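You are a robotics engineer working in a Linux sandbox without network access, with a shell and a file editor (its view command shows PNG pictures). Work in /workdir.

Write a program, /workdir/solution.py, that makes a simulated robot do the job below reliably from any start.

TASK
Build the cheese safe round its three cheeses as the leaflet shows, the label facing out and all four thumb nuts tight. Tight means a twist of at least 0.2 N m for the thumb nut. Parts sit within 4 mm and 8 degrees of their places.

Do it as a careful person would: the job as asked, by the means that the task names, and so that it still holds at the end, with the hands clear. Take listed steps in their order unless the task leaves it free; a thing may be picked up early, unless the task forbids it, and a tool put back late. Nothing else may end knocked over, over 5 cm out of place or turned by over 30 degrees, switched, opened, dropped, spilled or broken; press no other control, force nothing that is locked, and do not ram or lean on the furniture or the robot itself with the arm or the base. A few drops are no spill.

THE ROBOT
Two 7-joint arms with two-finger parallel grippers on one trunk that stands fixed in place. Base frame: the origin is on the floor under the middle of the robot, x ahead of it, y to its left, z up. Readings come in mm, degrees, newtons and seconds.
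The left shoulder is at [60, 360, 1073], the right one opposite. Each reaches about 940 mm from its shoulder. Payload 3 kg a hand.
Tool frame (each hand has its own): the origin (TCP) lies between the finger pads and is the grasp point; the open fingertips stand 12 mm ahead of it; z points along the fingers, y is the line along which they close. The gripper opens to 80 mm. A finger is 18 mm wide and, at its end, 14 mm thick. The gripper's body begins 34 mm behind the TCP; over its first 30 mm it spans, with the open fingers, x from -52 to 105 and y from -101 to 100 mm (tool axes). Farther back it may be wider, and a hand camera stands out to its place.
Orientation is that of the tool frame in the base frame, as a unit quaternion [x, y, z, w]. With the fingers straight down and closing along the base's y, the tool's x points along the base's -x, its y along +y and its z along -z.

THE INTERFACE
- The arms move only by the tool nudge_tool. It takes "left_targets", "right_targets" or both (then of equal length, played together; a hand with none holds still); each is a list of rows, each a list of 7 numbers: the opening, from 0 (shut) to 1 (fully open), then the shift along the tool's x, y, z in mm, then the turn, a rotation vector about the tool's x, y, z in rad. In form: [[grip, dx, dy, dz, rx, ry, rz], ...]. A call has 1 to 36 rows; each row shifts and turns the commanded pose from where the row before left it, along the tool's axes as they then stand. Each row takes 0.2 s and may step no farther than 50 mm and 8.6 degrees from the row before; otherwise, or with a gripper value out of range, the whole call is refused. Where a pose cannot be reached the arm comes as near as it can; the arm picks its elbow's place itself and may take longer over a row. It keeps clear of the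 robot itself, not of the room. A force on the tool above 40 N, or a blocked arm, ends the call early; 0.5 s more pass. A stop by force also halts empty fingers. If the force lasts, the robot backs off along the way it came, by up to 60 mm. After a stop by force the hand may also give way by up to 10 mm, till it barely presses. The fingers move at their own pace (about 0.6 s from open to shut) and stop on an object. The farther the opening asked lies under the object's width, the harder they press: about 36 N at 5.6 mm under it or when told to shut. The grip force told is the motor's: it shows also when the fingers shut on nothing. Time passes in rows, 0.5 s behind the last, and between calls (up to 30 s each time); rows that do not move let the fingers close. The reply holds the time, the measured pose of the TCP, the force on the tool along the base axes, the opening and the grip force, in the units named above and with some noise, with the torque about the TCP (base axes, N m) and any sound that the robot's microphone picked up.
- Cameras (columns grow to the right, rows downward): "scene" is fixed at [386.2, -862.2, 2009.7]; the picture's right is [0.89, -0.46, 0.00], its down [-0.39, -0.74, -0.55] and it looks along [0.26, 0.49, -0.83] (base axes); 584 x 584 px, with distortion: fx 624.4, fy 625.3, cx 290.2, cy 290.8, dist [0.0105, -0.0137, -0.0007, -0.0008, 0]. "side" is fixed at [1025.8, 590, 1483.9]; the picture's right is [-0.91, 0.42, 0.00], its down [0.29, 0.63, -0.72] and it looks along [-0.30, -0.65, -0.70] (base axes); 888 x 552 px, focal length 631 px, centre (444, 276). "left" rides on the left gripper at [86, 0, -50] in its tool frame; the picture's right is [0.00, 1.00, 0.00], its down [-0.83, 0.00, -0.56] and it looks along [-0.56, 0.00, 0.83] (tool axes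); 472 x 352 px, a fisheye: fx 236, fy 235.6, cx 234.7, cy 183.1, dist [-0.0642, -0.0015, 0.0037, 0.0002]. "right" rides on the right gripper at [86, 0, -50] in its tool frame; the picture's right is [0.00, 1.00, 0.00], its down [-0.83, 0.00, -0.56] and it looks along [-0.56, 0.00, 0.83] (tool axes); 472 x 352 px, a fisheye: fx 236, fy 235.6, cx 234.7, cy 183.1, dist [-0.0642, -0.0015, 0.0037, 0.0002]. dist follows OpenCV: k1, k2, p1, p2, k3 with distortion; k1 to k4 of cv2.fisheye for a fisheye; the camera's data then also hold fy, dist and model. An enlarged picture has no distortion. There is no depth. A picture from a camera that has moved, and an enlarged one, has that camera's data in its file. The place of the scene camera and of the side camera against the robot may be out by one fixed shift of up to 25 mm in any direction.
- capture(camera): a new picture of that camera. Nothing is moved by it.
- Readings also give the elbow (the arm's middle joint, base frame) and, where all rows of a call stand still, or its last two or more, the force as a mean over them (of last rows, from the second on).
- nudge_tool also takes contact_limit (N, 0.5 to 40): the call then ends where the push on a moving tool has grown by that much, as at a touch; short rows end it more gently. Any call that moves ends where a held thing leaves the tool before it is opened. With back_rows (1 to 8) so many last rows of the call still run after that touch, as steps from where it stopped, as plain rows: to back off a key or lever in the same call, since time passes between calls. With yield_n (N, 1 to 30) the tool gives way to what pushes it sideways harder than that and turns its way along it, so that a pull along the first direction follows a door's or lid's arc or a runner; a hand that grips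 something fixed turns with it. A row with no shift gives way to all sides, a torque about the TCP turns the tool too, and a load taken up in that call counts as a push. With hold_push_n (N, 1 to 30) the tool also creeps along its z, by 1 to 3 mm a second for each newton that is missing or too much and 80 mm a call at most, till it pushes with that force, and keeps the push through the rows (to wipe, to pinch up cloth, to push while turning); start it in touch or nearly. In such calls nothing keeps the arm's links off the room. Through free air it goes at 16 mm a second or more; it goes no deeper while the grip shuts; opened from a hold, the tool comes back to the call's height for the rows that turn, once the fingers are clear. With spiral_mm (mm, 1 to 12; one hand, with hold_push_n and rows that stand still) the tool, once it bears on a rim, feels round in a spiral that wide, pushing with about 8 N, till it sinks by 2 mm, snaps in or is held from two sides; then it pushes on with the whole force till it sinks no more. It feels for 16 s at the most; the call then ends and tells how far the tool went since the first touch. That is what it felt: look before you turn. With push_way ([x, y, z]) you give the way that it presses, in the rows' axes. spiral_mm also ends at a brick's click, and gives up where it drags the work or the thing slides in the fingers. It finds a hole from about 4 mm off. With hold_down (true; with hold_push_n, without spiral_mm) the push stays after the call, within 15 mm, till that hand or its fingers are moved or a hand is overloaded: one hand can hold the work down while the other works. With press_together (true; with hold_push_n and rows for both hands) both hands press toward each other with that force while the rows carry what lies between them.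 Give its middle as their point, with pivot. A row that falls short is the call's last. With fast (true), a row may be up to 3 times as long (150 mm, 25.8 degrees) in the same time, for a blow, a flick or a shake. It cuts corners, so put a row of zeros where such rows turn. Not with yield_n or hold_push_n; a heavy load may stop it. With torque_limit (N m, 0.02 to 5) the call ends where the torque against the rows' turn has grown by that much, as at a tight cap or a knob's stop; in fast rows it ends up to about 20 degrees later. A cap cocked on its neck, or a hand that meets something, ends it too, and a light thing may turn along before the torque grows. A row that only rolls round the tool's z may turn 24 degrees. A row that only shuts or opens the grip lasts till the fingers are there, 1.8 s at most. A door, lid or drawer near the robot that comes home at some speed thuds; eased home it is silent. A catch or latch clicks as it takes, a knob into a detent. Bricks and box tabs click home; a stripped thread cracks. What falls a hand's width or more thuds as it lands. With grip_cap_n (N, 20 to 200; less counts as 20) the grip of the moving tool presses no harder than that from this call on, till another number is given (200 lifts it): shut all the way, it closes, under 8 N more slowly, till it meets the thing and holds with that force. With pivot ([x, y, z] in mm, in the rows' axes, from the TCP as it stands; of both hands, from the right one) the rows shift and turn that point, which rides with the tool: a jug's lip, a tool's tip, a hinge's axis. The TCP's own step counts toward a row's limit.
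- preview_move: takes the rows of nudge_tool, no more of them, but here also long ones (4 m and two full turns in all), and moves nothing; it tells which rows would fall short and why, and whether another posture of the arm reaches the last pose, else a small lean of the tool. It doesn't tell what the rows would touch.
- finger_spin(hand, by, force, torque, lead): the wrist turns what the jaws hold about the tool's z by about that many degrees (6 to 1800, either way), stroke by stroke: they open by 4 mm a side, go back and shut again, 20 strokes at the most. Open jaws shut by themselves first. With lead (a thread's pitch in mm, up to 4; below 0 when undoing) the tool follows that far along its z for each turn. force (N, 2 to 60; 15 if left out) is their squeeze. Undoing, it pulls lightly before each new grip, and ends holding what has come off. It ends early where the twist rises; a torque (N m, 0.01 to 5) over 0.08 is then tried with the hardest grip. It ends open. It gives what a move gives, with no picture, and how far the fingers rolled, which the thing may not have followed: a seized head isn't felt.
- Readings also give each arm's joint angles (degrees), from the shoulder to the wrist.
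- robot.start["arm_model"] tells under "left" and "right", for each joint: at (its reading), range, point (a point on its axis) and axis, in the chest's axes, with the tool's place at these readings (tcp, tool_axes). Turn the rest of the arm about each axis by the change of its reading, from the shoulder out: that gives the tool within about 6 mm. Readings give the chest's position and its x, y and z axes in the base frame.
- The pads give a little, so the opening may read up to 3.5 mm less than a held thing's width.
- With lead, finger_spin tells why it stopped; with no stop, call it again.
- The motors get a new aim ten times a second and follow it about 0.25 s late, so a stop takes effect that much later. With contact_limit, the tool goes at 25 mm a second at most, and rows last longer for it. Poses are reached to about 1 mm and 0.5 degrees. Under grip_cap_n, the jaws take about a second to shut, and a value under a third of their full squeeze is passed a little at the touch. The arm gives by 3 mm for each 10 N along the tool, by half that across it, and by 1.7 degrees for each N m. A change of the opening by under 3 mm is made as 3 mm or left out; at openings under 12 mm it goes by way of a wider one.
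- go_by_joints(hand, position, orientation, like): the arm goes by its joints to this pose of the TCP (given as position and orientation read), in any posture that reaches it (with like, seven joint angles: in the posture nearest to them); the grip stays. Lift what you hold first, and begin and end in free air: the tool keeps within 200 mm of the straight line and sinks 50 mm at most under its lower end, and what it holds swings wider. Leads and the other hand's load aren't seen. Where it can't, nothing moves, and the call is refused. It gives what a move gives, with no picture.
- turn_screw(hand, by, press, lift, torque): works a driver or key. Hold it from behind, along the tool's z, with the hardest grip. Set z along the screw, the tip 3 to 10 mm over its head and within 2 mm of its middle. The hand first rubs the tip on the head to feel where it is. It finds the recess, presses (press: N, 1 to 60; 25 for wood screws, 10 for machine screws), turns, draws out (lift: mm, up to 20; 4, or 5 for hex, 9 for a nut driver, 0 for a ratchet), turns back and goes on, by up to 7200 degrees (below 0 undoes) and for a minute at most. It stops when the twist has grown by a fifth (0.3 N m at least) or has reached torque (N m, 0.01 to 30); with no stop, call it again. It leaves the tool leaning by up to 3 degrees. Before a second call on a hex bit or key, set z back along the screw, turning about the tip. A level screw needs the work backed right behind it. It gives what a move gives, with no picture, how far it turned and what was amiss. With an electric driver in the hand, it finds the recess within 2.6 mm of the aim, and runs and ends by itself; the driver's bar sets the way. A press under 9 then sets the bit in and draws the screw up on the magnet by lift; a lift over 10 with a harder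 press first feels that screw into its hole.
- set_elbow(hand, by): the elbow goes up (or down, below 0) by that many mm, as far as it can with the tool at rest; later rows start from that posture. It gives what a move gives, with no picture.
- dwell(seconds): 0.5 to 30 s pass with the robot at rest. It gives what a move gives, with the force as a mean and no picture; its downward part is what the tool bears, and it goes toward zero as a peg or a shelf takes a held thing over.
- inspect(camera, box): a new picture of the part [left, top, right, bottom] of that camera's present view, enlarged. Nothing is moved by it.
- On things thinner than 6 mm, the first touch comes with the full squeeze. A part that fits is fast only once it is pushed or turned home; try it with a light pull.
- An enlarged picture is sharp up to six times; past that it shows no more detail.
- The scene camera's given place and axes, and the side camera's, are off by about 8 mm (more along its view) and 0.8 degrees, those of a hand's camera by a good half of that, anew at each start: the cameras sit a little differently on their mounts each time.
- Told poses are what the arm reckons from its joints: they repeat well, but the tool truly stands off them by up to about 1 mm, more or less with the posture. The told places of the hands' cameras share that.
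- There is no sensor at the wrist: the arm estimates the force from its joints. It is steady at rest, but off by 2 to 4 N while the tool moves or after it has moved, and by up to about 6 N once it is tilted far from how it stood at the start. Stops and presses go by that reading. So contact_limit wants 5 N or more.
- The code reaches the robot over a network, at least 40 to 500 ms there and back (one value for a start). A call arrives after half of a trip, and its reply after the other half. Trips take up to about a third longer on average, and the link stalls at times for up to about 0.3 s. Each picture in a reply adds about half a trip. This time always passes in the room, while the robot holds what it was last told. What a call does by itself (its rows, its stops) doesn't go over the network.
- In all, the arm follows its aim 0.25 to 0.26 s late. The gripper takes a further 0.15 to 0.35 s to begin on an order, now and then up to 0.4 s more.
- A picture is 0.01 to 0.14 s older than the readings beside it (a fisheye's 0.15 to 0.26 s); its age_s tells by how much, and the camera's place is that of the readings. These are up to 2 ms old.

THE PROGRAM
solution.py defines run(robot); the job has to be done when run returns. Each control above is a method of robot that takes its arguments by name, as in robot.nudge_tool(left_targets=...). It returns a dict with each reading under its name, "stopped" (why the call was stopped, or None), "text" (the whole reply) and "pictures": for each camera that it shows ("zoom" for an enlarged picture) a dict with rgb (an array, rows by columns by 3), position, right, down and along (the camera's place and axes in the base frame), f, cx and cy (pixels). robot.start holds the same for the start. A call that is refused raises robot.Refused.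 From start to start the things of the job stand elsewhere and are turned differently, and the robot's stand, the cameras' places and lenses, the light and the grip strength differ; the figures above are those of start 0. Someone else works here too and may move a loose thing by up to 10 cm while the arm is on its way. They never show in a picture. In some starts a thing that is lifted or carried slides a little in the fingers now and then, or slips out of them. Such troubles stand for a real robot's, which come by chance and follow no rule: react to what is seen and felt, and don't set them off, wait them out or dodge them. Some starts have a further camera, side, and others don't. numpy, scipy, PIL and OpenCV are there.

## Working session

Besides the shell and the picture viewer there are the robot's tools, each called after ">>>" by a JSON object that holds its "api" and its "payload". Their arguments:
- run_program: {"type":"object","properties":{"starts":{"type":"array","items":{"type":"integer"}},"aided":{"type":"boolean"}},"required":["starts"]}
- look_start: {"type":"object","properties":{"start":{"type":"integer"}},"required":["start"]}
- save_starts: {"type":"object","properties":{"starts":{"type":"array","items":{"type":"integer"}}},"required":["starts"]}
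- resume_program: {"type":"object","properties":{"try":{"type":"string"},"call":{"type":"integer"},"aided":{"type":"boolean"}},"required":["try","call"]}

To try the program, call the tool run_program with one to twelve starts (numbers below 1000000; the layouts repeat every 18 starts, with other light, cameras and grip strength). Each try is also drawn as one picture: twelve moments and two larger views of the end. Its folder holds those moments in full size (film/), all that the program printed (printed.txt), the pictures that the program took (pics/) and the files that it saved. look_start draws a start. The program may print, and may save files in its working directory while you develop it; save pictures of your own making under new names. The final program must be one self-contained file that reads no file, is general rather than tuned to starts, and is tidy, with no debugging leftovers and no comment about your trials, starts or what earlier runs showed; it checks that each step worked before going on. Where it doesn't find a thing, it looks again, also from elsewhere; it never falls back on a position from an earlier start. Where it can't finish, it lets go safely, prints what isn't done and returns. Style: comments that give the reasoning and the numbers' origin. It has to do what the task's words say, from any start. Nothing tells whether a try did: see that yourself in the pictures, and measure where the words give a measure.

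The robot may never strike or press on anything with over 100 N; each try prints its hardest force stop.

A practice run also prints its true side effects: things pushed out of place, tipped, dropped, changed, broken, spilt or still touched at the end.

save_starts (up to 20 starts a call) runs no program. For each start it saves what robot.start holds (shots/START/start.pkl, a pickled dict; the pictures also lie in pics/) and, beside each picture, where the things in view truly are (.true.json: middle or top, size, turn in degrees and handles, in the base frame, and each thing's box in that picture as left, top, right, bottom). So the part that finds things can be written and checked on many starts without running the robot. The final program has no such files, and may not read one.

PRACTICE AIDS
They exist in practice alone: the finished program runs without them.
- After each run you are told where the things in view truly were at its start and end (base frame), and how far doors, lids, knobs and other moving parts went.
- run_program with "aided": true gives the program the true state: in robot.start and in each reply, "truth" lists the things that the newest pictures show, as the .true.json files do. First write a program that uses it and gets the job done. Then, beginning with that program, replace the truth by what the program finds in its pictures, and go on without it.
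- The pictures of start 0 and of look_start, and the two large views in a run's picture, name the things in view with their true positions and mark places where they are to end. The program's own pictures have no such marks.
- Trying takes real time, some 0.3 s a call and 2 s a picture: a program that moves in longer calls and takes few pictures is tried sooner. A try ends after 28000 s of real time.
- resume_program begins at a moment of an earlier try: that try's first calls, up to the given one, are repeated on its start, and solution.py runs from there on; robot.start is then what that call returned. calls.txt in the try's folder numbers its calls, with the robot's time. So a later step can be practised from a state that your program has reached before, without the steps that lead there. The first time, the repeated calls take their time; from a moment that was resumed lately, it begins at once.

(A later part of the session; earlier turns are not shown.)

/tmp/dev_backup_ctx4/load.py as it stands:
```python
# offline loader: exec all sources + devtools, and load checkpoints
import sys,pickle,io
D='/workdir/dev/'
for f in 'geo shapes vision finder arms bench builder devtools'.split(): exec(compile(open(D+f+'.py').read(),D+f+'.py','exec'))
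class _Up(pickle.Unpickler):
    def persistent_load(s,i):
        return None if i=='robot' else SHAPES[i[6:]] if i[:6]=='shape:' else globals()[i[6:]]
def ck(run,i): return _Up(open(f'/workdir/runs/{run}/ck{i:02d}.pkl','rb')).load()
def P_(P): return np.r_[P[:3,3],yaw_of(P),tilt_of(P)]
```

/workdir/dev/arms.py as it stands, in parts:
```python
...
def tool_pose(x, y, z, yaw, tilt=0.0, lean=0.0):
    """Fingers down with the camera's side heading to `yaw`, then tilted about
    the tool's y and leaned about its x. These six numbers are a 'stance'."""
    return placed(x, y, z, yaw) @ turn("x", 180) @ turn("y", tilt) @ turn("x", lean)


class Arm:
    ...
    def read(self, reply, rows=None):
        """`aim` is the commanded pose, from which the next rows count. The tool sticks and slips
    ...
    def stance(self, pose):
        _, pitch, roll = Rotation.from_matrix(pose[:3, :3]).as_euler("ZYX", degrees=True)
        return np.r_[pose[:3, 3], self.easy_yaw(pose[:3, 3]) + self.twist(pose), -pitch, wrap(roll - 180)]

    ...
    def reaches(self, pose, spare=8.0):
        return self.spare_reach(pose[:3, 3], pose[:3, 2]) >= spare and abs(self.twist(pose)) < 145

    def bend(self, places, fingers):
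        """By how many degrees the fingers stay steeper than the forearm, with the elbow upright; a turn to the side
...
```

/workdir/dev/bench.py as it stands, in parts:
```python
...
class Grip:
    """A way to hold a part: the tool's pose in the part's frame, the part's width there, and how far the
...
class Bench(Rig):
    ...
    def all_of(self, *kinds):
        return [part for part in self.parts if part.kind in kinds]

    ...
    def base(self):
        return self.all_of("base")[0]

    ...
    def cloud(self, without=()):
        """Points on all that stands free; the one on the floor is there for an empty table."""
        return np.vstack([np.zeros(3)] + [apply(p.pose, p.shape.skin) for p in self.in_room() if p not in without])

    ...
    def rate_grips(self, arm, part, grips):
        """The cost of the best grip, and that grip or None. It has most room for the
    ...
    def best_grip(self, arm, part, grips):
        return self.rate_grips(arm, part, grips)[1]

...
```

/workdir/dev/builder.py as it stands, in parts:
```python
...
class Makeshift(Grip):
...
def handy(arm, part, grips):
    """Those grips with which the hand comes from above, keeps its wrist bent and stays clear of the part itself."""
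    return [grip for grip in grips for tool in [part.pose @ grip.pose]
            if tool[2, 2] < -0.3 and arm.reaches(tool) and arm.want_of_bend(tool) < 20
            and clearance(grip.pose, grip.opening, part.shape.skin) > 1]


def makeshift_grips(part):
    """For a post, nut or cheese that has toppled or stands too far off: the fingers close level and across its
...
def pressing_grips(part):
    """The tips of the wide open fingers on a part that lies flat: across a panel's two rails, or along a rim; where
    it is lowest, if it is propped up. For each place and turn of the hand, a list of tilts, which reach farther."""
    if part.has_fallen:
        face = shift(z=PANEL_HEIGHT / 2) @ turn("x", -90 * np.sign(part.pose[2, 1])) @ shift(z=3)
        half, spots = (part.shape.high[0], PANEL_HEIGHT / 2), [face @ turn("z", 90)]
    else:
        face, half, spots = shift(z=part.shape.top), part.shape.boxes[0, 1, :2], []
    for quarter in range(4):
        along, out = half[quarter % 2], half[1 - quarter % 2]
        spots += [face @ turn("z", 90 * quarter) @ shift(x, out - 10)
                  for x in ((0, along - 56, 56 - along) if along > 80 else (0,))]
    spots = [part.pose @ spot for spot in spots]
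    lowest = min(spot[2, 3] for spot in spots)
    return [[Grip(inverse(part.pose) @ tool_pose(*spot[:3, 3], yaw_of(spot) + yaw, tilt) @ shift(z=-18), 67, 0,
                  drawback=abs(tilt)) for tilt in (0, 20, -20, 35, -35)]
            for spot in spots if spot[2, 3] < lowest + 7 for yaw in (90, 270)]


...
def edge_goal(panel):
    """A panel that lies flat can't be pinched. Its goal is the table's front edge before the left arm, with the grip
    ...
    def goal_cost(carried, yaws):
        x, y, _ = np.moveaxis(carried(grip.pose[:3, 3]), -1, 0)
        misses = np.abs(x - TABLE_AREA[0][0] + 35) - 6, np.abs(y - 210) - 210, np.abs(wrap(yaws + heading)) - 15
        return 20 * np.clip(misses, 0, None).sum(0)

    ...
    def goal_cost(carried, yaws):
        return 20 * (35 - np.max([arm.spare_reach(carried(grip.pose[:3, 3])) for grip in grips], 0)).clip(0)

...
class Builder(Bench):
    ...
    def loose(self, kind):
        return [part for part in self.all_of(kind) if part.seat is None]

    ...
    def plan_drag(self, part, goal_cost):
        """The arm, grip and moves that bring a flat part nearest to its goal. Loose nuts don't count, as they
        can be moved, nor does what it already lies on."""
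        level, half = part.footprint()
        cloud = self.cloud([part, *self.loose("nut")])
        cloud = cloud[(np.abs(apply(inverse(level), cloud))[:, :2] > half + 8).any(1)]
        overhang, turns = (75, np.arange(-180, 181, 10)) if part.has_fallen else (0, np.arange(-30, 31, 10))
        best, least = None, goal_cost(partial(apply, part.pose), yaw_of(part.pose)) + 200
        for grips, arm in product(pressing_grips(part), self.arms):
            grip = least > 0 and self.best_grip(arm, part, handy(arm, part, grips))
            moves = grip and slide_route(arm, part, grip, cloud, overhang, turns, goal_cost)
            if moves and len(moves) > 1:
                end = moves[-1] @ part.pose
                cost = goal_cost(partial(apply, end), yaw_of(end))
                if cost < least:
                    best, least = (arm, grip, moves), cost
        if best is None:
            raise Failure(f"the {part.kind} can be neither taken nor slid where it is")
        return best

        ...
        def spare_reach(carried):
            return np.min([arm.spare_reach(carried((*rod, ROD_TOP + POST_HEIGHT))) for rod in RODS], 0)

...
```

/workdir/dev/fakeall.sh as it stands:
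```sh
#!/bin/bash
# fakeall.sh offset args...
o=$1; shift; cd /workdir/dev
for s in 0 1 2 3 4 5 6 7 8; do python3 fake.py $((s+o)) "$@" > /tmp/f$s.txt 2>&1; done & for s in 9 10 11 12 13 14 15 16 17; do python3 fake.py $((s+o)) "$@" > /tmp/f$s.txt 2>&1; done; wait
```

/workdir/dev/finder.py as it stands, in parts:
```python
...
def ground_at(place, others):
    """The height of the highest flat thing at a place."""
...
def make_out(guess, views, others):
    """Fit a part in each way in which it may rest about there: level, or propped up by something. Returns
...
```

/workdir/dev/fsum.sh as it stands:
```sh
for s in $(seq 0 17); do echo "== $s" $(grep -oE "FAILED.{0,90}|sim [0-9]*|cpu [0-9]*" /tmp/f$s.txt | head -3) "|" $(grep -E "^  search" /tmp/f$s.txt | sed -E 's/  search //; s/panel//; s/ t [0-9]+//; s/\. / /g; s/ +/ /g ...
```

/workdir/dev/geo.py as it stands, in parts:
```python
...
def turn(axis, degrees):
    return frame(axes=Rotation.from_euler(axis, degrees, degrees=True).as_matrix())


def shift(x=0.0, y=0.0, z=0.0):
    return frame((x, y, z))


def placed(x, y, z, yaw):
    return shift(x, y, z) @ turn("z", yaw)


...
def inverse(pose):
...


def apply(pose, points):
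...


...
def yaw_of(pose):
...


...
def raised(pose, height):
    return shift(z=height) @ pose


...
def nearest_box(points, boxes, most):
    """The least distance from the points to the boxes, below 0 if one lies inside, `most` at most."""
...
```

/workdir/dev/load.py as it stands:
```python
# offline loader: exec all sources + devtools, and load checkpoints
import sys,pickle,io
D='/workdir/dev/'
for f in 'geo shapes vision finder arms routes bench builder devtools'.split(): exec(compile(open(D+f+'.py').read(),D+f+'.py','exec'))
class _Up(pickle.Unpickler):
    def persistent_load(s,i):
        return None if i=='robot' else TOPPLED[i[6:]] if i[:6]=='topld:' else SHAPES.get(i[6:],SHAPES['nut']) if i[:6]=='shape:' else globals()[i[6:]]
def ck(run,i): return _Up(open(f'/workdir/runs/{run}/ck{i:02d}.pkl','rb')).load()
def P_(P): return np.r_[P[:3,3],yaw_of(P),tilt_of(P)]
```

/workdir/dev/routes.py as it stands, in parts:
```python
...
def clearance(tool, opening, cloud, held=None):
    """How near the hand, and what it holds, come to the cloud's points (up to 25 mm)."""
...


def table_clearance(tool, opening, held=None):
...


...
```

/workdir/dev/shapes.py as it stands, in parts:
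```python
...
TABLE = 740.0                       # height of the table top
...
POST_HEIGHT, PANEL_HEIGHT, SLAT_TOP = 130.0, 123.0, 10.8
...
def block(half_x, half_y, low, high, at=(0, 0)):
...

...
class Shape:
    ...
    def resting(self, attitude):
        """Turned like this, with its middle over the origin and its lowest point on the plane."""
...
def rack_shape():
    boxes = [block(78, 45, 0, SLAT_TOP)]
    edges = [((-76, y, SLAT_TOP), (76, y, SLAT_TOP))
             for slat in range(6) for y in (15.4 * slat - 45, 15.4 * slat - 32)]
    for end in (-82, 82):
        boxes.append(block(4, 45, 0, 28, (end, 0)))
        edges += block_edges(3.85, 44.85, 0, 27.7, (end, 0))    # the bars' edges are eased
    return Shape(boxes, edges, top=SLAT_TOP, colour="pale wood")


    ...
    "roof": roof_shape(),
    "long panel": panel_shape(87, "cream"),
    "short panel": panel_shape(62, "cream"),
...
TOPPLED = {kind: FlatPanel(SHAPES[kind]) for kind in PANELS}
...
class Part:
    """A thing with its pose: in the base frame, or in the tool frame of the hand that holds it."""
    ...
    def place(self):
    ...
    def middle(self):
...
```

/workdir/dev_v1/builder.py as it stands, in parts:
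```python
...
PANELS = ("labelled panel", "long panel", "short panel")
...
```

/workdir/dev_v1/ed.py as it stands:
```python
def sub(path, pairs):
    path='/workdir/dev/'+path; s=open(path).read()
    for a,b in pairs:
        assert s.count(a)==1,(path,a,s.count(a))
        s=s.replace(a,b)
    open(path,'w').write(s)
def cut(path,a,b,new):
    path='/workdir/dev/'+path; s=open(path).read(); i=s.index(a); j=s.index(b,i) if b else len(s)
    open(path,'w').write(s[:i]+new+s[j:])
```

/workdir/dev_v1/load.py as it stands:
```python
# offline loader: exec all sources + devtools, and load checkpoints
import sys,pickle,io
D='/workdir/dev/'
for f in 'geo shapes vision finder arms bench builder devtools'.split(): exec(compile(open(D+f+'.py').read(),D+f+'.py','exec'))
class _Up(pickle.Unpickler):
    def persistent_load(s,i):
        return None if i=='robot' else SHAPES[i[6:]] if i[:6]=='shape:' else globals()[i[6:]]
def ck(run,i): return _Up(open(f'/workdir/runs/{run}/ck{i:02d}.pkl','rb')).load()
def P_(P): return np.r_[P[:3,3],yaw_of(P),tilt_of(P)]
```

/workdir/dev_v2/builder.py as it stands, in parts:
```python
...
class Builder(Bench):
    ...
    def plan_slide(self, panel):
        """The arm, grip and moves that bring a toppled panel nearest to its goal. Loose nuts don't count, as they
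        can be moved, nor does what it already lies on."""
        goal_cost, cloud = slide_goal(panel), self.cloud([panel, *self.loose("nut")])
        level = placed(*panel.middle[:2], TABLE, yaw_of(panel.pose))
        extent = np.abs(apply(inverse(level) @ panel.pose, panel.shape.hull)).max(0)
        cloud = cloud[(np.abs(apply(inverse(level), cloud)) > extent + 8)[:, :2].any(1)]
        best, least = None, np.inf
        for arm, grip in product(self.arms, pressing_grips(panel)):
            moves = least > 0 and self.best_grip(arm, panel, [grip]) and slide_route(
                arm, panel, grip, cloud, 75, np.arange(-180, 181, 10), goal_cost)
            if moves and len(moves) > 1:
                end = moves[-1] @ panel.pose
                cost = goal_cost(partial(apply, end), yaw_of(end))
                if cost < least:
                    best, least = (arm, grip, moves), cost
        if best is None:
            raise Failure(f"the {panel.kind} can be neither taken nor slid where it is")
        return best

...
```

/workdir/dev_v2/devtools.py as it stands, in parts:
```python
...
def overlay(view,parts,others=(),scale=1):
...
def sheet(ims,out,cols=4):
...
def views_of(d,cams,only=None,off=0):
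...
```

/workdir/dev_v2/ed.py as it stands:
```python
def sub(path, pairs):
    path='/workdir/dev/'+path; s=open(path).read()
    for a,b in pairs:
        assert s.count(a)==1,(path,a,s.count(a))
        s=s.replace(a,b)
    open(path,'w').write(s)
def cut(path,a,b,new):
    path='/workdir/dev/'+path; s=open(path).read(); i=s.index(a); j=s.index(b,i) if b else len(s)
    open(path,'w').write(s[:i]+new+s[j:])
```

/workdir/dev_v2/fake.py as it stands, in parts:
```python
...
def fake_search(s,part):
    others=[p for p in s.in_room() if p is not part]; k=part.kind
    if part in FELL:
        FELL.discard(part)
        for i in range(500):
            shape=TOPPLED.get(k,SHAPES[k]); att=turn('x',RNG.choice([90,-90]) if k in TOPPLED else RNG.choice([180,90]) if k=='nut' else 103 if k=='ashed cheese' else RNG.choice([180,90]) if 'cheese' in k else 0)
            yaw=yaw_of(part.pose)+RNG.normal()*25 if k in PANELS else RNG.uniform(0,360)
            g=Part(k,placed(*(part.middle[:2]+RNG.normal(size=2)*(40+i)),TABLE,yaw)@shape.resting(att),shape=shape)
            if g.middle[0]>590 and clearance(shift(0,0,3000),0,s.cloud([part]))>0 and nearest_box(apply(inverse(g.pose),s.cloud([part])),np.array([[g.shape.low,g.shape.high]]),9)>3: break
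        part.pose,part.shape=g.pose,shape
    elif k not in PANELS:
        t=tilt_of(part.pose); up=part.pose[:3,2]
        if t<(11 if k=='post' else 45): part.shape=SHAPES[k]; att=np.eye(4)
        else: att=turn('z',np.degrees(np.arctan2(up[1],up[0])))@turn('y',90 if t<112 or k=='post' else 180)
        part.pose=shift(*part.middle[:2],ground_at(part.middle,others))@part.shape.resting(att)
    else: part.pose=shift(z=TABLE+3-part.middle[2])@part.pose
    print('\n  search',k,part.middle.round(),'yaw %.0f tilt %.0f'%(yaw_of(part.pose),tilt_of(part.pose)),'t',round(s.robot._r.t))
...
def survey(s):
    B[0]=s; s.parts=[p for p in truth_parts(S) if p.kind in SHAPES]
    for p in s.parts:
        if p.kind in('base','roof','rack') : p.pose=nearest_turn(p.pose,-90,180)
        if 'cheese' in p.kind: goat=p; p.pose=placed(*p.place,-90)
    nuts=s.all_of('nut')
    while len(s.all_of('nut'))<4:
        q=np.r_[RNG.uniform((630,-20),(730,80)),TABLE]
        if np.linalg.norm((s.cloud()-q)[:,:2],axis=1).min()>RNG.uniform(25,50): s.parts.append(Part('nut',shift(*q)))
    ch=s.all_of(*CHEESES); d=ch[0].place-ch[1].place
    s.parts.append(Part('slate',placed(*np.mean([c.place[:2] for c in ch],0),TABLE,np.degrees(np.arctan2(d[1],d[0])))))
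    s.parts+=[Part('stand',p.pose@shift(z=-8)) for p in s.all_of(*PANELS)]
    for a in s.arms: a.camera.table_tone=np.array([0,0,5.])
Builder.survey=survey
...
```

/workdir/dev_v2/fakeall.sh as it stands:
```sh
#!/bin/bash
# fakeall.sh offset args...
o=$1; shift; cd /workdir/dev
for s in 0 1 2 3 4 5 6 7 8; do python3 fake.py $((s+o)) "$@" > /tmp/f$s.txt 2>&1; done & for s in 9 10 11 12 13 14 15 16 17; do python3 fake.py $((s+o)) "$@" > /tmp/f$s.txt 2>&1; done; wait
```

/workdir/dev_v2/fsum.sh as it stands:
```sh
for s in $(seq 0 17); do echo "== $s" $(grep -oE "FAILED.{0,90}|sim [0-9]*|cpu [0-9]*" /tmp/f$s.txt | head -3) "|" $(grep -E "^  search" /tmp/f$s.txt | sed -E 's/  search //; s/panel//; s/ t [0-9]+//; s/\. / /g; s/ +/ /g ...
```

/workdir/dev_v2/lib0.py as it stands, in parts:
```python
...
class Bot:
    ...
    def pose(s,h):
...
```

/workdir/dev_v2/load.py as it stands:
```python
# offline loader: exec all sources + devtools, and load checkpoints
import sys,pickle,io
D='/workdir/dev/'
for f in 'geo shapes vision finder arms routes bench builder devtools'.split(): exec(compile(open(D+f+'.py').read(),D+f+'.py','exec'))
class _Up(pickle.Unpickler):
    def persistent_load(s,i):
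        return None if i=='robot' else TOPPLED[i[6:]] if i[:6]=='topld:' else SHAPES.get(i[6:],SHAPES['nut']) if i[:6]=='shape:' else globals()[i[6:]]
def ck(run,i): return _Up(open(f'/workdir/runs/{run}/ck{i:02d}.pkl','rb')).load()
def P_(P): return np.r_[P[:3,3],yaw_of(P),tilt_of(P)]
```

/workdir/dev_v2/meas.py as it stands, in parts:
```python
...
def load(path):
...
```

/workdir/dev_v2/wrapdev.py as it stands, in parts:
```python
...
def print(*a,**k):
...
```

```bash
cd /workdir; cat > /tmp/t36.py <<'EOF'
exec(open('/workdir/dev/load.py').read())
b=ck('017_start36',3); cams={a.name:a.camera for a in b.arms}
V=views_of('/workdir/runs/017_start36',cams,set(range(72,84))); print(sorted(V)); K=sorted(V)
wide=[V[k] for k in K[:3]]; close=[V[k] for k in K[3:]]
part=b.all_of('rack')[0]; others=[p for p in b.parts if p is not part]; print(P_(b.base.pose))
_o=overlaps
def overlaps(p,o):
    r=_o(p,o)
    d=min(nearest_box(apply(inverse(p.pose)@x.pose,x.shape.skin),p.shape.bulk,1.) for x in o)
    print('    ',p.middle,P_(p.pose)[3:],'ov',r,'%.1f'%d,'sup %.2f'%S[0]); return r
_f=fit; S=[0]
def fit(*a,**k):
    r=_f(*a,**k); S[0]=list(r.values())[0]; return r
g=Part('rack',placed(796.76,-265.95,759.5,-95))
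for vs in (wide,close):
    p,s=make_out(g,vs,others); print(p.middle,P_(p.pose),s)
sheet([overlay(v,[p],others) for v in close],'/tmp/a.png',3)
EOF
python3 /tmp/t36.py
```

```text
[73, 75, 77, 79, 81, 83]
[ 801.5  -129.31  740.1   -88.58    0.  ]
     [ 796.67 -268.98  914.13] [-94.08   0.01] ov False 1.0 sup 0.18
     [ 798.53 -280.48  754.66] [-93.39   0.1 ] ov True -4.7 sup 0.60
     [ 798.82 -265.55  919.98] [-89.89   0.06] ov False 1.0 sup 0.18
     [ 797.31 -278.59  767.55] [-94.39   0.13] ov True -4.4 sup 0.55
     [ 789.68 -271.45  897.56] [-89.99   0.05] ov False 1.0 sup 0.19
     [ 799.38 -279.89  765.38] [-92.1   11.64] ov True -5.4 sup 0.48
     [ 798.02 -279.62  764.44] [-93.1    7.31] ov True -5.3 sup 0.90
     [ 797.98 -279.68  764.73] [-93.23   7.56] ov True -5.4 sup 0.95
     [ 794.03 -272.58  782.62] [-99.4   20.16] ov True -5.4 sup 0.36
     [ 797.67 -275.41  765.57] [-96.93   6.21] ov True -5.3 sup 0.50
     [ 797.02 -279.63  765.02] [-93.21   7.67] ov True -5.3 sup 0.80
     [ 793.62 -281.53  778.25] [-90.24  19.14] ov False 1.0 sup 0.48
[ 793.62 -281.53  778.25] [ 793.31 -276.95  765.02  -90.24   19.14] 0.39976014018058775
     [ 797.72 -266.35  914.03] [-93.5    0.01] ov False 1.0 sup 0.38
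     [ 804.06 -277.73  754.18] [-97.59   0.13] ov True -4.2 sup 0.35
     [ 792.2  -274.7   919.97] [-92.34   0.01] ov False 1.0 sup 0.40
     [ 797.21 -275.91  768.11] [-96.26   0.09] ov True -4.9 sup 0.34
     [ 788.89 -273.45  898.01] [-95.34   0.01] ov False 1.0 sup 0.31
     [ 783.8  -273.21  767.64] [-91.62  18.95] ov True -5.2 sup 0.21
     [ 799.21 -272.37  762.49] [-94.1   4.6] ov True -5.2 sup 0.33
     [ 800.24 -272.85  760.83] [-95.42   4.18] ov True -5.2 sup 0.45
     [ 797.08 -274.37  768.37] [-94.96  20.11] ov True -5.2 sup 0.26
     [ 791.93 -275.5   782.81] [-103.62   19.7 ] ov True -5.3 sup 0.25
     [ 798.39 -276.45  764.92] [-99.58   7.37] ov True -5.4 sup 0.31
     [ 798.   -280.2   765.42] [-93.18   7.73] ov True -4.5 sup 0.96
     [ 794.46 -248.64  781.81] [-87.67  19.59] ov False 1.0 sup 0.28
[ 792.2  -274.7   919.97] [ 792.2  -274.7   905.97  -92.34    0.01] 0.3981967866420746
```

```bash
cd /workdir; python3 - <<'EOF'
exec(open('/workdir/dev/ed.py').read())
sub('shapes.py',[("boxes = [block(78, 45, 0, SLAT_TOP)]","boxes = [block(78, 45, 5, SLAT_TOP)]")])
EOF
python3 /tmp/t36.py | grep -v "^   " ; cat > /tmp/t30.py <<'EOF'
exec(open('/workdir/dev/load.py').read())
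b=ck('017_start30',12)
for a in b.arms: a.misses=[]
for p in b.parts:
    if p.seat is None: print(p.kind,P_(p.pose))
panel=b.all_of('long panel')[0]; panel.shape=TOPPLED['long panel']
for xy,yaw in (((636,-5.8),156),((636,-5.8),-24),((802,-149),90),((802,-149),-90),((746,-101),114)):
    panel.pose=placed(*xy,TABLE,yaw)@panel.shape.resting(turn('x',-90))
    for i in range(5):
        g=edge_goal(panel); c=g(partial(apply,panel.pose),yaw_of(panel.pose))
        if c==0: break
        t=time.time()
        try: arm,grip,moves=b.plan_drag(panel,g)
        except Failure as e: print('FAIL'); break
        a=panel.middle,yaw_of(panel.pose); panel.pose=moves[-1]@panel.pose
        print(a[0].round(),round(a[1]),'cost %.0f'%c,arm.name,apply(grip.pose,(0,0,18)).round(),'tilt',grip.drawback,len(moves),'->',panel.middle.round(),round(yaw_of(panel.pose)),'%.0f'%g(partial(apply,panel.pose),yaw_of(panel.pose)),'%.1fs'%(time.time()-t))
    print()
EOF
python3 /tmp/t30.py
```

```text
[73, 75, 77, 79, 81, 83]
[ 801.5  -129.31  740.1   -88.58    0.  ]
[ 797.98 -279.68  764.72] [ 798.04 -277.84  750.84  -93.23    7.56] 0.8660023641586304
[ 798.   -280.2   765.42] [ 798.01 -278.32  751.54  -93.18    7.73] 0.875745279788971
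base [ 690.92 -448.99  740.22  -93.59    0.  ]
roof [ 679.56 -689.69  739.6  -179.95    0.08]
slate [ 617.3  -195.13  739.75   88.33    0.1 ]
nut [658.21  46.58 739.88   0.     0.01]
nut [661.81   0.93 739.86   0.     0.  ]
nut [614.   -10.01 739.98  -0.     0.  ]
nut [619.77 129.63 739.87  -0.     0.  ]
labelled panel [788.73  62.18 747.66   2.17   0.1 ]
long panel [783.99 217.82 748.07   2.48   0.19]
short panel [787.15 114.06 747.8    2.27   0.08]
short panel [785.57 165.94 747.93   2.38   0.12]
stand [788.73  62.19 739.66   2.17   0.1 ]
stand [784.01 217.81 740.07   2.48   0.19]
stand [787.16 114.06 739.8    2.27   0.08]
stand [785.59 165.93 739.93   2.38   0.12]
[636.  -6. 743.] 156 cost 1082 right [-31.  -3. 113.] tilt 0 4 -> [616.  24. 743.] 146 76 10.6s
[616.  24. 743.] 146 cost 76 right [-0. -3. 62.] tilt 20 2 -> [606.  34. 743.] 146 0 0.8s

[636.  -6. 743.] -24 cost 6973 left [31. -3. 10.] tilt 0 55 -> [606. 374. 743.] 126 0 10.6s

[ 802. -149.  743.] 90 cost 6662 right [-31.  -3. 113.] tilt 0 25 -> [612.  31. 743.] 150 2 13.9s
[612.  31. 743.] 150 cost 2 left [-31.  -3.  10.] tilt 20 5 -> [592.  41. 743.] 120 0 9.8s

[ 802. -149.  743.] -90 cost 13538 right [  0.  -3. 113.] tilt 20 20 -> [732. -79. 743.] 100 3620 12.7s
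[732. -79. 743.] 100 cost 3620 right [-31.  -3. 113.] tilt 0 25 -> [612.  31. 743.] 150 2 12.6s
[612.  31. 743.] 150 cost 2 left [-31.  -3.  10.] tilt 20 5 -> [592.  41. 743.] 120 0 9.7s

[ 746. -101.  743.] 114 cost 4134 right [-31.  -3. 113.] tilt 0 19 -> [606.  19. 743.] 154 80 18.3s
[606.  19. 743.] 154 cost 80 left [-0. -3. 62.] tilt 0 2 -> [606.  29. 743.] 144 0 0.8s
```

```bash
cd /workdir; python3 - <<'EOF'
exec(open('/workdir/dev/ed.py').read())
sub('builder.py',[('''        best, least = None, goal_cost(partial(apply, part.pose), yaw_of(part.pose)) + 200
        for grips, arm in product(pressing_grips(part), self.arms):
            grip = least > 0 and self.best_grip(arm, part, handy(arm, part, grips))
''','''        best, least = None, np.inf
        for grips, arm in product(pressing_grips(part), self.arms):
            grip = self.best_grip(arm, part, handy(arm, part, grips))
'''),
('''                cost = goal_cost(partial(apply, end), yaw_of(end))
''','''                cost = goal_cost(partial(apply, end), yaw_of(end)) + 10 * (len(moves) + grip.drawback)
''')])
sub('fake.py',[("    elif k not in PANELS:\n","    elif k in('roof','base','rack'): part.pose=placed(*part.place[:2],ground_at(part.middle,others),yaw_of(part.pose))\n    elif k not in PANELS:\n"),
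("    for a in s.arms: a.camera.table_tone","""    for k in A.get('move','').split(','):
        for p in s.all_of(k)[:2]:
            P0=p.pose
            for i in range(300):
                a=RNG.normal()*.6; p.pose=shift(*(100-i/4)*np.array([np.cos(a),np.sin(a)]))@P0
                if apply(p.pose,p.shape.hull)[:,0].max()<1000 and nearest_box(apply(inverse(p.pose),s.cloud([p])),np.array([[p.shape.low,p.shape.high]]),9)>5: break
            else: p.pose=P0
            print('  search moved',k,p.place.round())
    for a in s.arms: a.camera.table_tone""")])
EOF
python3 dev/build.py; time bash dev/fakeall.sh 0 clear; cat dev/fsum.sh >/dev/null; bash dev/fsum.sh
```

```text
== 0 sim 1052 cpu 13 |
== 1 sim 1060 cpu 13 |
== 2 sim 1057 cpu 14 |
== 3 sim 1041 cpu 14 |
== 4 sim 1015 cpu 13 |
== 5 sim 1074 cpu 14 |
== 6 sim 1075 cpu 15 |
== 7 sim 1043 cpu 13 |
== 8 sim 1056 cpu 16 |
== 9 sim 1046 cpu 13 |
== 10 sim 1053 cpu 15 |
== 11 sim 1031 cpu 14 |
== 12 sim 1102 cpu 15 |
== 13 sim 1065 cpu 15 |
== 14 sim 1034 cpu 14 |
== 15 sim 1033 cpu 15 |
== 16 sim 1042 cpu 14 |
== 17 sim 1057 cpu 17 |
real	2m23.682s
user	4m31.161s
sys	0m3.833s
```

```bash
cd /workdir; time bash dev/fakeall.sh 18 clear move=roof,base,nut,post
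```

```text
real	1m51.646s
user	3m26.762s
sys	0m3.711s
```

```bash
cd /workdir; cat dev/fakeall.sh; bash dev/fsum.sh 0 2 | cut -c1-220
```

```text
#!/bin/bash
# fakeall.sh offset args...
o=$1; shift; cd /workdir/dev
for s in 0 1 2 3 4 5 6 7 8; do python3 fake.py $((s+o)) "$@" > /tmp/f$s.txt 2>&1; done & for s in 9 10 11 12 13 14 15 16 17; do python3 fake.py $((s+o)) "$@" > /tmp/f$s.txt 2>&1; done; wait
== 0 FAILED bring the base within reach Failure('the base can be neither taken nor slid where it is') sim 24 cpu 1 |
== 1 FAILED bring the base within reach Failure('the base can be neither taken nor slid where it is') sim 26 cpu 0 |
== 2 sim 1073 cpu 17 |
== 3 sim 1044 cpu 20 |
== 4 FAILED bring the base within reach Failure('the base can be neither taken nor slid where it is') sim 25 cpu 0 |
== 5 FAILED nut 4 Failure('no nut can be taken where it is') sim 973 cpu 14 |
== 6 FAILED bring the base within reach Failure('the base can be neither taken nor slid where it is') sim 39 cpu 2 |
== 7 sim 1066 cpu 18 |
== 8 sim 1128 cpu 20 |
== 9 sim 1097 cpu 17 |
== 10 FAILED nut 4 Failure('no nut can be taken where it is') sim 963 cpu 17 |
== 11 sim 1061 cpu 18 |
== 12 FAILED post 4 Failure('no post can be taken where it is') sim 318 cpu 10 |
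== 13 FAILED bring the base within reach Failure('the base can be neither taken nor slid where it is') sim 39 cpu 2 |
== 14 sim 1084 cpu 19 |
== 15 FAILED nut 4 Failure('no nut can be taken where it is') sim 959 cpu 15 |
== 16 FAILED bring the base within reach Failure('the base can be neither taken nor slid where it is') sim 25 cpu 0 |
== 17 FAILED bring the base within reach Failure('the base can be neither taken nor slid where it is') sim 40 cpu 3 |
```

```bash
cd /workdir; grep -h "moved" /tmp/f0.txt /tmp/f6.txt /tmp/f5.txt /tmp/f10.txt /tmp/f12.txt| tr '\n' ' '; cat > /tmp/tm.py <<'EOF'
exec(open('/workdir/dev/load.py').read())
b=_Up(open('/tmp/fake_start18/ck02.pkl','rb')).load() if 0 else None
class U(_Up):
    def find_class(s,m,n): return globals()[n] if m=='sol' else super().find_class(m,n)
for S in (18,24,19):
    b=U(open(f'/tmp/fake_start{S}/ck02.pkl','rb')).load(); part=b.base; print(P_(part.pose))
    for grips,arm in product(pressing_grips(part),b.arms):
        for g in grips:
            tool=part.pose@g.pose
            if arm.reaches(tool,-10): print(arm.name,apply(g.pose,(0,0,18)).round(),arm.stance(tool).round(),'spare %.0f bend %.0f own %.0f'%(arm.spare_reach(tool[:3,3],tool[:3,2]),arm.bend(tool[:3,3],tool[:3,2]),clearance(g.pose,80,part.shape.skin)),b.rate_grips(arm,part,[g])[0])
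EOF
python3 /tmp/tm.py
```

```text
  search moved roof [ 821. -538.  740.]   search moved base [ 898. -153.  740.]   search moved nut [712. -59. 740.]   search moved nut [691.  -5. 740.]   search moved post [799. 146. 740.]   search moved post [715. 177. 740.]   search moved roof [ 899. -461.  740.]   search moved base [900. -67. 740.]   search moved nut [704. -75. 740.]   search moved nut [702.  94. 740.]   search moved post [768. 218. 740.]   search moved post [778.   3. 740.]   search moved roof [ 846. -506.  740.]   search moved base [ 862. -222.  740.]   search moved nut [721. -29. 740.]   search moved nut [816.  74. 740.]   search moved post [746. 159. 740.]   search moved post [778. 146. 740.]   search moved roof [ 847. -530.  740.]   search moved base [ 874. -201.  740.]   search moved nut [822.  32. 740.]   search moved nut [683.  58. 740.]   search moved post [696. 121. 740.]   search moved post [738.  67. 740.]   search moved roof [ 884. -509.  740.]   search moved base [ 876. -201.  740.]   search moved nut [715.  -5. 740.]   search moved nut [663. 220. 740.]   search moved post [696. 184. 740.]   search moved post [698. 100. 740.] [ 898.33 -152.97  740.    -88.      0.  ]
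right [  0. -83.  20.] [ 815. -156.  778.  182.   -0.   -0.] spare 19 bend 49 own -12 2.245803693535689
right [  0. -83.  20.] [ 809. -156.  777.  182.  -20.    0.] spare 81 bend 23 own 1 22.24694962920066
right [  0. -83.  20.] [ 805. -156.  775.  182.  -35.    0.] spare 109 bend 0 own 0 39.120290523573445
right [  0. -83.  20.] [ 815. -156.  778.  362.   -0.    0.] spare 19 bend 49 own -12 2.9541963064643117
right [  0. -83.  20.] [ 809. -156.  777.  362.   20.    0.] spare 81 bend 23 own 1 22.953050370799343
right [  0. -83.  20.] [ 805. -156.  775.  362.   35.    0.] spare 109 bend 0 own 0 37.952264448031094
left [-62. -83.  20.] [803. -94. 775. 182. -35.   0.] spare 4 bend 31 own 0 inf
right [-62. -83.  20.] [813. -94. 778. 182.  -0.  -0.] spare 3 bend 52 own -25 inf
right [-62. -83.  20.] [807. -94. 777. 182. -20.   0.] spare 64 bend 26 own 1 22.29545221130891
right [-62. -83.  20.] [803. -94. 775. 182. -35.   0.] spare 92 bend 5 own 0 43.92985906267655
left [-62. -83.  20.] [803. -94. 775.   2.  35.   0.] spare 4 bend 31 own 0 inf
right [-62. -83.  20.] [813. -94. 778. 362.  -0.   0.] spare 3 bend 52 own -25 inf
right [-62. -83.  20.] [807. -94. 777. 362.  20.   0.] spare 64 bend 26 own 1 22.904547788691097
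right [-62. -83.  20.] [803. -94. 775. 362.  35.   0.] spare 92 bend 5 own 0 37.903531414671775
right [ 62. -83.  20.] [ 818. -218.  778.  182.   -0.   -0.] spare 31 bend 47 own -25 2.195880357983842
right [ 62. -83.  20.] [ 811. -218.  777.  182.  -20.    0.] spare 93 bend 20 own 1 22.196649367107675
right [ 62. -83.  20.] [ 807. -218.  775.  182.  -35.    0.] spare 121 bend -3 own 0 38.767912225646086
right [ 62. -83.  20.] [ 818. -218.  778.  362.   -0.    0.] spare 31 bend 47 own -25 3.0041196420161587
right [ 62. -83.  20.] [ 811. -218.  777.  362.   20.    0.] spare 93 bend 20 own 1 23.00335063289233
right [ 62. -83.  20.] [ 807. -218.  775.  362.   35.    0.] spare 121 bend -3 own 0 38.00282300788647
right [108. -37.  20.] [ 865. -262.  778.  272.   -0.    0.] spare -9 bend 53 own -25 inf
right [108. -37.  20.] [ 865. -268.  777.  272.  -20.    0.] spare -8 bend 55 own 1 inf
right [108. -37.  20.] [ 865. -262.  778.   92.   -0.    0.] spare -9 bend 53 own -25 inf
right [108. -37.  20.] [ 865. -268.  777.   92.   20.    0.] spare -8 bend 55 own 1 inf
[900.   -66.78 740.   -87.     0.  ]
left [  0. -83.  20.] [807. -72. 775. 183. -35.   0.] spare 12 bend 28 own 0 inf
right [  0. -83.  20.] [817. -71. 778. 183.  -0.   0.] spare -9 bend 53 own -12 inf
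right [  0. -83.  20.] [811. -71. 777. 183. -20.   0.] spare 52 bend 28 own 1 inf
right [  0. -83.  20.] [807. -72. 775. 183. -35.   0.] spare 80 bend 7 own 0 inf
left [  0. -83.  20.] [807. -72. 775.   3.  35.   0.] spare 12 bend 28 own 0 inf
right [  0. -83.  20.] [817. -71. 778. 363.  -0.   0.] spare -9 bend 53 own -12 inf
right [  0. -83.  20.] [811. -71. 777. 363.  20.   0.] spare 52 bend 28 own 1 inf
right [  0. -83.  20.] [807. -72. 775. 363.  35.   0.] spare 80 bend 7 own 0 inf
left [-62. -83.  20.] [808. -10. 777. 183. -20.   0.] spare 19 bend 38 own 1 inf
left [-62. -83.  20.] [804. -10. 775. 183. -35.   0.] spare 46 bend 18 own 0 inf
right [-62. -83.  20.] [808. -10. 777. 183. -20.   0.] spare 30 bend 34 own 1 inf
right [-62. -83.  20.] [804. -10. 775. 183. -35.   0.] spare 58 bend 12 own 0 inf
left [-62. -83.  20.] [808. -10. 777.   3.  20.   0.] spare 19 bend 38 own 1 inf
left [-62. -83.  20.] [804. -10. 775.   3.  35.   0.] spare 46 bend 18 own 0 inf
right [-62. -83.  20.] [808. -10. 777. 363.  20.   0.] spare 30 bend 34 own 1 inf
right [-62. -83.  20.] [804. -10. 775. 363.  35.   0.] spare 58 bend 12 own 0 inf
right [ 62. -83.  20.] [ 820. -133.  778.  183.   -0.    0.] spare 8 bend 51 own -25 2.545389298023977
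right [ 62. -83.  20.] [ 814. -133.  777.  183.  -20.    0.] spare 70 bend 24 own 1 22.673250541146665
right [ 62. -83.  20.] [ 810. -134.  775.  183.  -35.    0.] spare 98 bend 2 own 0 37.67405413112546
right [ 62. -83.  20.] [ 820. -133.  778.  363.   -0.    0.] spare 8 bend 51 own -25 3.2427165798737327
right [ 62. -83.  20.] [ 814. -133.  777.  363.   20.    0.] spare 70 bend 24 own 1 23.368233944568267
right [ 62. -83.  20.] [ 810. -134.  775.  363.   35.    0.] spare 98 bend 2 own 0 38.36743035458948
[892.48 -22.24 740.   -90.     0.  ]
left [ -0. -83.  20.] [803. -22. 777. 180. -20.   0.] spare 18 bend 37 own 1 26.281476500015224
left [ -0. -83.  20.] [799. -22. 775. 180. -35.   0.] spare 46 bend 17 own 0 inf
right [ -0. -83.  20.] [803. -22. 777. 180. -20.   0.] spare 38 bend 32 own 1 26.250625701230334
right [ -0. -83.  20.] [799. -22. 775. 180. -35.   0.] spare 66 bend 12 own 0 inf
left [ -0. -83.  20.] [803. -22. 777.  -0.  20.   0.] spare 18 bend 37 own 1 26.676733982607473
left [ -0. -83.  20.] [799. -22. 775.  -0.  35.   0.] spare 46 bend 17 own 0 41.67527577182824
right [ -0. -83.  20.] [803. -22. 777. 360.  20.   0.] spare 38 bend 32 own 1 26.707584781392363
right [ -0. -83.  20.] [799. -22. 775. 360.  35.   0.] spare 66 bend 12 own 0 41.70623404946398
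left [-62. -83.  20.] [803.  40. 777. 180. -20.   0.] spare 45 bend 31 own 1 inf
left [-62. -83.  20.] [799.  40. 775. 180. -35.   0.] spare 73 bend 10 own 0 inf
right [-62. -83.  20.] [803.  40. 777. 180. -20.   0.] spare 9 bend 40 own 1 inf
right [-62. -83.  20.] [799.  40. 775. 180. -35.   0.] spare 37 bend 19 own 0 inf
left [-62. -83.  20.] [803.  40. 777.  -0.  20.   0.] spare 45 bend 31 own 1 inf
left [-62. -83.  20.] [799.  40. 775.  -0.  35.   0.] spare 73 bend 10 own 0 inf
right [-62. -83.  20.] [803.  40. 777. 360.  20.   0.] spare 9 bend 40 own 1 inf
right [-62. -83.  20.] [799.  40. 775. 360.  35.   0.] spare 37 bend 19 own 0 inf
left [ 62. -83.  20.] [799. -84. 775. 180. -35.   0.] spare 14 bend 26 own 0 38.11163701012551
right [ 62. -83.  20.] [809. -84. 778. 180.  -0.   0.] spare 3 bend 52 own -25 inf
right [ 62. -83.  20.] [803. -84. 777. 180. -20.   0.] spare 63 bend 27 own 1 22.32615752011663
right [ 62. -83.  20.] [799. -84. 775. 180. -35.   0.] spare 91 bend 6 own 0 37.99445229176139
left [ 62. -83.  20.] [799. -84. 775.  -0.  35.   0.] spare 14 bend 26 own 0 37.75548790361969
right [ 62. -83.  20.] [809. -84. 778. 360.  -0.   0.] spare 3 bend 52 own -25 inf
right [ 62. -83.  20.] [803. -84. 777. 360.  20.   0.] spare 63 bend 27 own 1 22.873842479883372
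right [ 62. -83.  20.] [799. -84. 775. 360.  35.   0.] spare 91 bend 6 own 0 37.87267262198381
right [108. -37.  20.] [ 855. -141.  775.  270.  -35.   -0.] spare -7 bend 49 own 0 inf
```

```bash
cd /workdir; python3 - <<'EOF'
exec(open('/workdir/dev/ed.py').read())
sub('builder.py',[('''    spots = [part.pose @ spot for spot in spots]
    lowest = min(spot[2, 3] for spot in spots)
    return [[Grip(inverse(part.pose) @ tool_pose(*spot[:3, 3], yaw_of(spot) + yaw, tilt) @ shift(z=-18), 67, 0,
                  drawback=abs(tilt)) for tilt in (0, 20, -20, 35, -35)]
            for spot in spots if spot[2, 3] < lowest + 7 for yaw in (90, 270)]
''','''    spots = [raised(part.pose @ spot, 6) for spot in spots]
    lowest = min(spot[2, 3] for spot in spots)
    # A tilted fingertip touches with its lower edge, 9 mm off its middle.
    return [[Grip(inverse(part.pose) @ tool_pose(*spot[:3, 3], yaw_of(spot) + yaw, tilt) @ shift(5 * np.sign(tilt), 0, -12),
                  67, 0, drawback=abs(tilt)) for tilt in (0, 20, -20, 35, -35)]
            for spot in spots if spot[2, 3] < lowest + 7 for yaw in (90, 270)]
''')])
sub('fake.py',[("np.array([[p.shape.low,p.shape.high]]),9)>5: break","np.array([[p.shape.low,p.shape.high]]),39)>20: break")])
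EOF
python3 dev/build.py; bash dev/fakeall.sh 18 clear move=roof,base,nut,post;  bash dev/fsum.sh 0 2 | cut -c1-220
```

```text
== 0 sim 1106 cpu 23 |
!! joints right wrist [22, 58, -7, 86, -54, 6, -110] [780, -94, 765, 362, 35, 0] 
== 1 sim 1110 cpu 20 |
== 2 sim 1074 cpu 21 |
== 3 sim 1042 cpu 18 |
== 4 sim 1081 cpu 15 |
!! joints right wrist [18, 59, -3, 84, -53, 6, -116] [792, -101, 765, 365, 35, 0] 
== 5 FAILED nut 4 Failure('no nut can be taken where it is') sim 982 cpu 18 |
== 6 FAILED bring the base within reach Failure('the base can be neither taken nor slid where it is') sim 39 cpu 2 |
== 7 sim 1064 cpu 15 |
== 8 sim 1108 cpu 16 |
== 9 sim 1067 cpu 17 |
!! joints left wrist [97, 54, -58, 124, 114, 3, -46] [587, 125, 879, 186, -45, 0] long panel
== 10 FAILED nut 4 Failure('no nut can be taken where it is') sim 963 cpu 20 |
== 11 sim 1080 cpu 22 |
== 12 sim 1097 cpu 19 |
== 13 sim 1123 cpu 19 |
== 14 sim 1062 cpu 16 |
== 15 FAILED nut 4 Failure('no nut can be taken where it is') sim 957 cpu 14 |
== 16 sim 1081 cpu 18 |
== 17 FAILED bring the base within reach Failure('the base can be neither taken nor slid where it is') sim 26 cpu 1 |
```

```bash
cd /workdir; for f in 5 10 15; do grep -h "moved nut" /tmp/f$f.txt | tr '\n' ' '; echo; done; sed -i 's/for S in (18,24,19)/for S in (24,35)/; s/if arm.reaches(tool,-10)/if arm.reaches(tool,8) and handy(arm,part,[g])/' /tmp/tm.py; python3 /tmp/tm.py; cat > /tmp/tn.py <<'EOF'
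exec(open('/tmp/tm.py').read().split('for S in')[0])
for S in (23,28,33):
    b=U(open(f'/tmp/fake_start{S}/ck20.pkl','rb')).load(); part=b.loose('nut')[0]; print(P_(part.pose),[p.place.round() for p in b.all_of('stand')][:4])
    for arm in b.arms:
        G=handy(arm,part,makeshift_grips(part)); print(arm.name,len(G),[(arm.stance(part.pose@g.pose)[3:5].round().tolist(),round(table_clearance(part.pose@g.pose,g.opening),1),round(clearance(part.pose@g.pose,g.opening,b.cloud([part])))) for g in G])
EOF
python3 /tmp/tn.py
```

```text
  search moved nut [721. -29. 740.]   search moved nut [796.  56. 740.] 
  search moved nut [822.  32. 740.]   search moved nut [683.  58. 740.] 
  search moved nut [716. -49. 740.]   search moved nut [812.   7. 740.] 
[900.   -66.78 740.   -87.     0.  ]
right [  0. -75.  24.] [814. -71. 779. 183. -35.   0.] spare 75 bend 8 own 4 inf
right [  0. -75.  24.] [814. -71. 779. 363.  35.   0.] spare 75 bend 8 own 4 inf
left [-62. -75.  24.] [811.  -9. 779. 183. -35.   0.] spare 41 bend 19 own 4 inf
right [-62. -75.  24.] [811.  -9. 779. 183. -35.   0.] spare 53 bend 14 own 4 inf
left [-62. -75.  24.] [811.  -9. 779.   3.  35.   0.] spare 41 bend 19 own 4 inf
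right [-62. -75.  24.] [811.  -9. 779. 363.  35.   0.] spare 53 bend 14 own 4 inf
[887.36 -20.42 740.   -82.     0.  ]
left [-100.  -37.   24.] [835.  84. 779.  98. -35.   0.] spare 17 bend 39 own 4 inf
left [ -0. -75.  24.] [802. -32. 779. 188. -35.  -0.] spare 33 bend 23 own 4 inf
right [ -0. -75.  24.] [802. -32. 779. 188. -35.  -0.] spare 72 bend 8 own 4 inf
left [  0. -75.  24.] [802. -32. 779.   8.  35.   0.] spare 33 bend 23 own 4 inf
right [  0. -75.  24.] [802. -32. 779. 368.  35.   0.] spare 72 bend 8 own 4 inf
left [-62. -75.  24.] [794.  29. 779. 188. -35.  -0.] spare 70 bend 15 own 4 inf
right [-62. -75.  24.] [794.  29. 779. 188. -35.  -0.] spare 52 bend 13 own 4 inf
left [-62. -75.  24.] [794.  29. 779.   8.  35.   0.] spare 70 bend 15 own 4 inf
right [-62. -75.  24.] [794.  29. 779. 368.  35.   0.] spare 52 bend 13 own 4 inf
[ 795.87   55.51  740.   -107.      0.  ] [array([850., 229., 740.]), array([872., 182., 740.]), array([894., 135., 740.]), array([916.,  87., 740.])]
left 38 [([223.0, -45.0], np.float64(-39.3), 25), ([103.0, -45.0], np.float64(-39.3), -8), ([193.0, -35.0], np.float64(-19.4), 25), ([223.0, -35.0], np.float64(-19.4), 25), ([103.0, -35.0], np.float64(-19.4), -4), ([133.0, -35.0], np.float64(-19.4), -4), ([13.0, 35.0], np.float64(-3.3), 25), ([43.0, 35.0], np.float64(-3.3), 25), ([43.0, 45.0], np.float64(-3.9), 25), ([223.0, -55.0], np.float64(-57.7), 9), ([103.0, -55.0], np.float64(-57.7), -16), ([163.0, -25.0], np.float64(-2.3), 17), ([193.0, -25.0], np.float64(-2.3), 25), ([223.0, -25.0], np.float64(-2.3), 25), ([103.0, -25.0], np.float64(-2.3), 1), ([133.0, -25.0], np.float64(-2.3), 1), ([-17.0, 25.0], np.float64(-2.3), 17), ([13.0, 25.0], np.float64(-2.3), 25), ([43.0, 25.0], np.float64(-2.3), 25), ([43.0, 55.0], np.float64(-9.6),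 9), ([223.0, -65.0], np.float64(-74.3), -20), ([163.0, -15.0], np.float64(-1.2), 16), ([193.0, -15.0], np.float64(-1.2), 25), ([223.0, -15.0], np.float64(-1.2), 25), ([103.0, -15.0], np.float64(-1.2), 7), ([133.0, -15.0], np.float64(-1.2), 7), ([-17.0, 15.0], np.float64(-1.2), 16), ([13.0, 15.0], np.float64(-1.2), 25), ([43.0, 15.0], np.float64(-1.2), 25), ([43.0, 65.0], np.float64(-21.3), -20), ([163.0, -5.0], np.float64(0.2), 15), ([193.0, -5.0], np.float64(0.2), 25), ([223.0, -5.0], np.float64(0.2), 25), ([103.0, -5.0], np.float64(0.2), 13), ([133.0, -5.0], np.float64(0.2), 13), ([-17.0, 5.0], np.float64(0.2), 15), ([13.0, 5.0], np.float64(0.2), 25), ([43.0, 5.0], np.float64(0.2), 25)]
right 15 [([163.0, -45.0], np.float64(-39.3), 20), ([253.0, -45.0], np.float64(-39.3), 25), ([163.0, -35.0], np.float64(-19.4), 19), ([193.0, -35.0], np.float64(-19.4), 25), ([223.0, -35.0], np.float64(-19.4), 25), ([253.0, -35.0], np.float64(-19.4), 22), ([343.0, 35.0], np.float64(-3.3), 19), ([373.0, 35.0], np.float64(-3.3), 25), ([343.0, 45.0], np.float64(-3.9), 20), ([163.0, -55.0], np.float64(-57.7), 22), ([253.0, -55.0], np.float64(-57.7), 9), ([193.0, -25.0], np.float64(-2.3), 25), ([223.0, -25.0], np.float64(-2.3), 25), ([373.0, 25.0], np.float64(-2.3), 25), ([343.0, 55.0], np.float64(-9.6), 22)]
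[822.46  31.51 740.   -73.     0.  ] [array([809., 296., 740.]), array([808., 244., 740.]), array([808., 192., 740.]), array([807., 139., 740.])]
left 19 [([197.0, -45.0], np.float64(-39.3), -5), ([107.0, -45.0], np.float64(-39.3), -11), ([197.0, -35.0], np.float64(-19.4), -4), ([107.0, -35.0], np.float64(-19.4), -11), ([137.0, -35.0], np.float64(-19.4), -5), ([167.0, -35.0], np.float64(-19.4), -4), ([17.0, 35.0], np.float64(-3.3), -4), ([-13.0, 35.0], np.float64(-3.3), -4), ([17.0, 45.0], np.float64(-3.9), -5), ([107.0, -55.0], np.float64(-57.7), -17), ([197.0, -25.0], np.float64(-2.3), 1), ([107.0, -25.0], np.float64(-2.3), -12), ([137.0, -25.0], np.float64(-2.3), -5), ([167.0, -25.0], np.float64(-2.3), 1), ([17.0, 25.0], np.float64(-2.3), 1), ([-13.0, 25.0], np.float64(-2.3), 1), ([137.0, -15.0], np.float64(-1.2), -5), ([167.0, -15.0], np.float64(-1.2), 7), ([-13.0, 15.0], np.float64(-1.2), 7)]
right 12 [([167.0, -45.0], np.float64(-39.3), -8), ([197.0, -35.0], np.float64(-19.4), -4), ([227.0, -35.0], np.float64(-19.4), 24), ([167.0, -35.0], np.float64(-19.4), -4), ([377.0, 35.0], np.float64(-3.3), -4), ([347.0, 35.0], np.float64(-3.3), -4), ([347.0, 45.0], np.float64(-3.9), -8), ([257.0, -55.0], np.float64(-57.7), 9), ([167.0, -55.0], np.float64(-57.7), -16), ([197.0, -25.0], np.float64(-2.3), 1), ([377.0, 25.0], np.float64(-2.3), 1), ([347.0, 55.0], np.float64(-9.6), -16)]
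[812.17   7.47 740.   -65.     0.  ] [array([858., 298., 740.]), array([838., 250., 740.]), array([818., 202., 740.]), array([797., 154., 740.])]
left 23 [([205.0, -45.0], np.float64(-39.3), 25), ([115.0, -45.0], np.float64(-39.3), -1), ([205.0, -35.0], np.float64(-19.4), 23), ([115.0, -35.0], np.float64(-19.4), -3), ([145.0, -35.0], np.float64(-19.4), -3), ([175.0, -35.0], np.float64(-19.4), 8), ([25.0, 35.0], np.float64(-3.3), 25), ([-35.0, 35.0], np.float64(-3.3), -3), ([-5.0, 35.0], np.float64(-3.3), 8), ([25.0, 45.0], np.float64(-3.9), 25), ([205.0, -55.0], np.float64(-57.7), 9), ([205.0, -25.0], np.float64(-2.3), 25), ([115.0, -25.0], np.float64(-2.3), -2), ([145.0, -25.0], np.float64(-2.3), 1), ([175.0, -25.0], np.float64(-2.3), 9), ([25.0, 25.0], np.float64(-2.3), 25), ([-35.0, 25.0], np.float64(-2.3), 1), ([-5.0, 25.0], np.float64(-2.3), 9), ([25.0, 55.0], np.float64(-9.6), 9), ([145.0, -15.0], np.float64(-1.2), 8), ([175.0, -15.0], np.float64(-1.2), 11), ([-35.0, 15.0], np.float64(-1.2), 8), ([-5.0, 15.0], np.float64(-1.2), 11)]
right 14 [([265.0, -45.0], np.float64(-39.3), 25), ([175.0, -45.0], np.float64(-39.3), 8), ([205.0, -35.0], np.float64(-19.4), 23), ([235.0, -35.0], np.float64(-19.4), 25), ([175.0, -35.0], np.float64(-19.4), 8), ([385.0, 35.0], np.float64(-3.3), 25), ([355.0, 35.0], np.float64(-3.3), 8), ([355.0, 45.0], np.float64(-3.9), 8), ([265.0, -55.0], np.float64(-57.7), 25), ([205.0, -25.0], np.float64(-2.3), 25), ([235.0, -25.0], np.float64(-2.3), 25), ([175.0, -25.0], np.float64(-2.3), 9), ([385.0, 25.0], np.float64(-2.3), 25), ([355.0, 25.0], np.float64(-2.3), 9)]
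```

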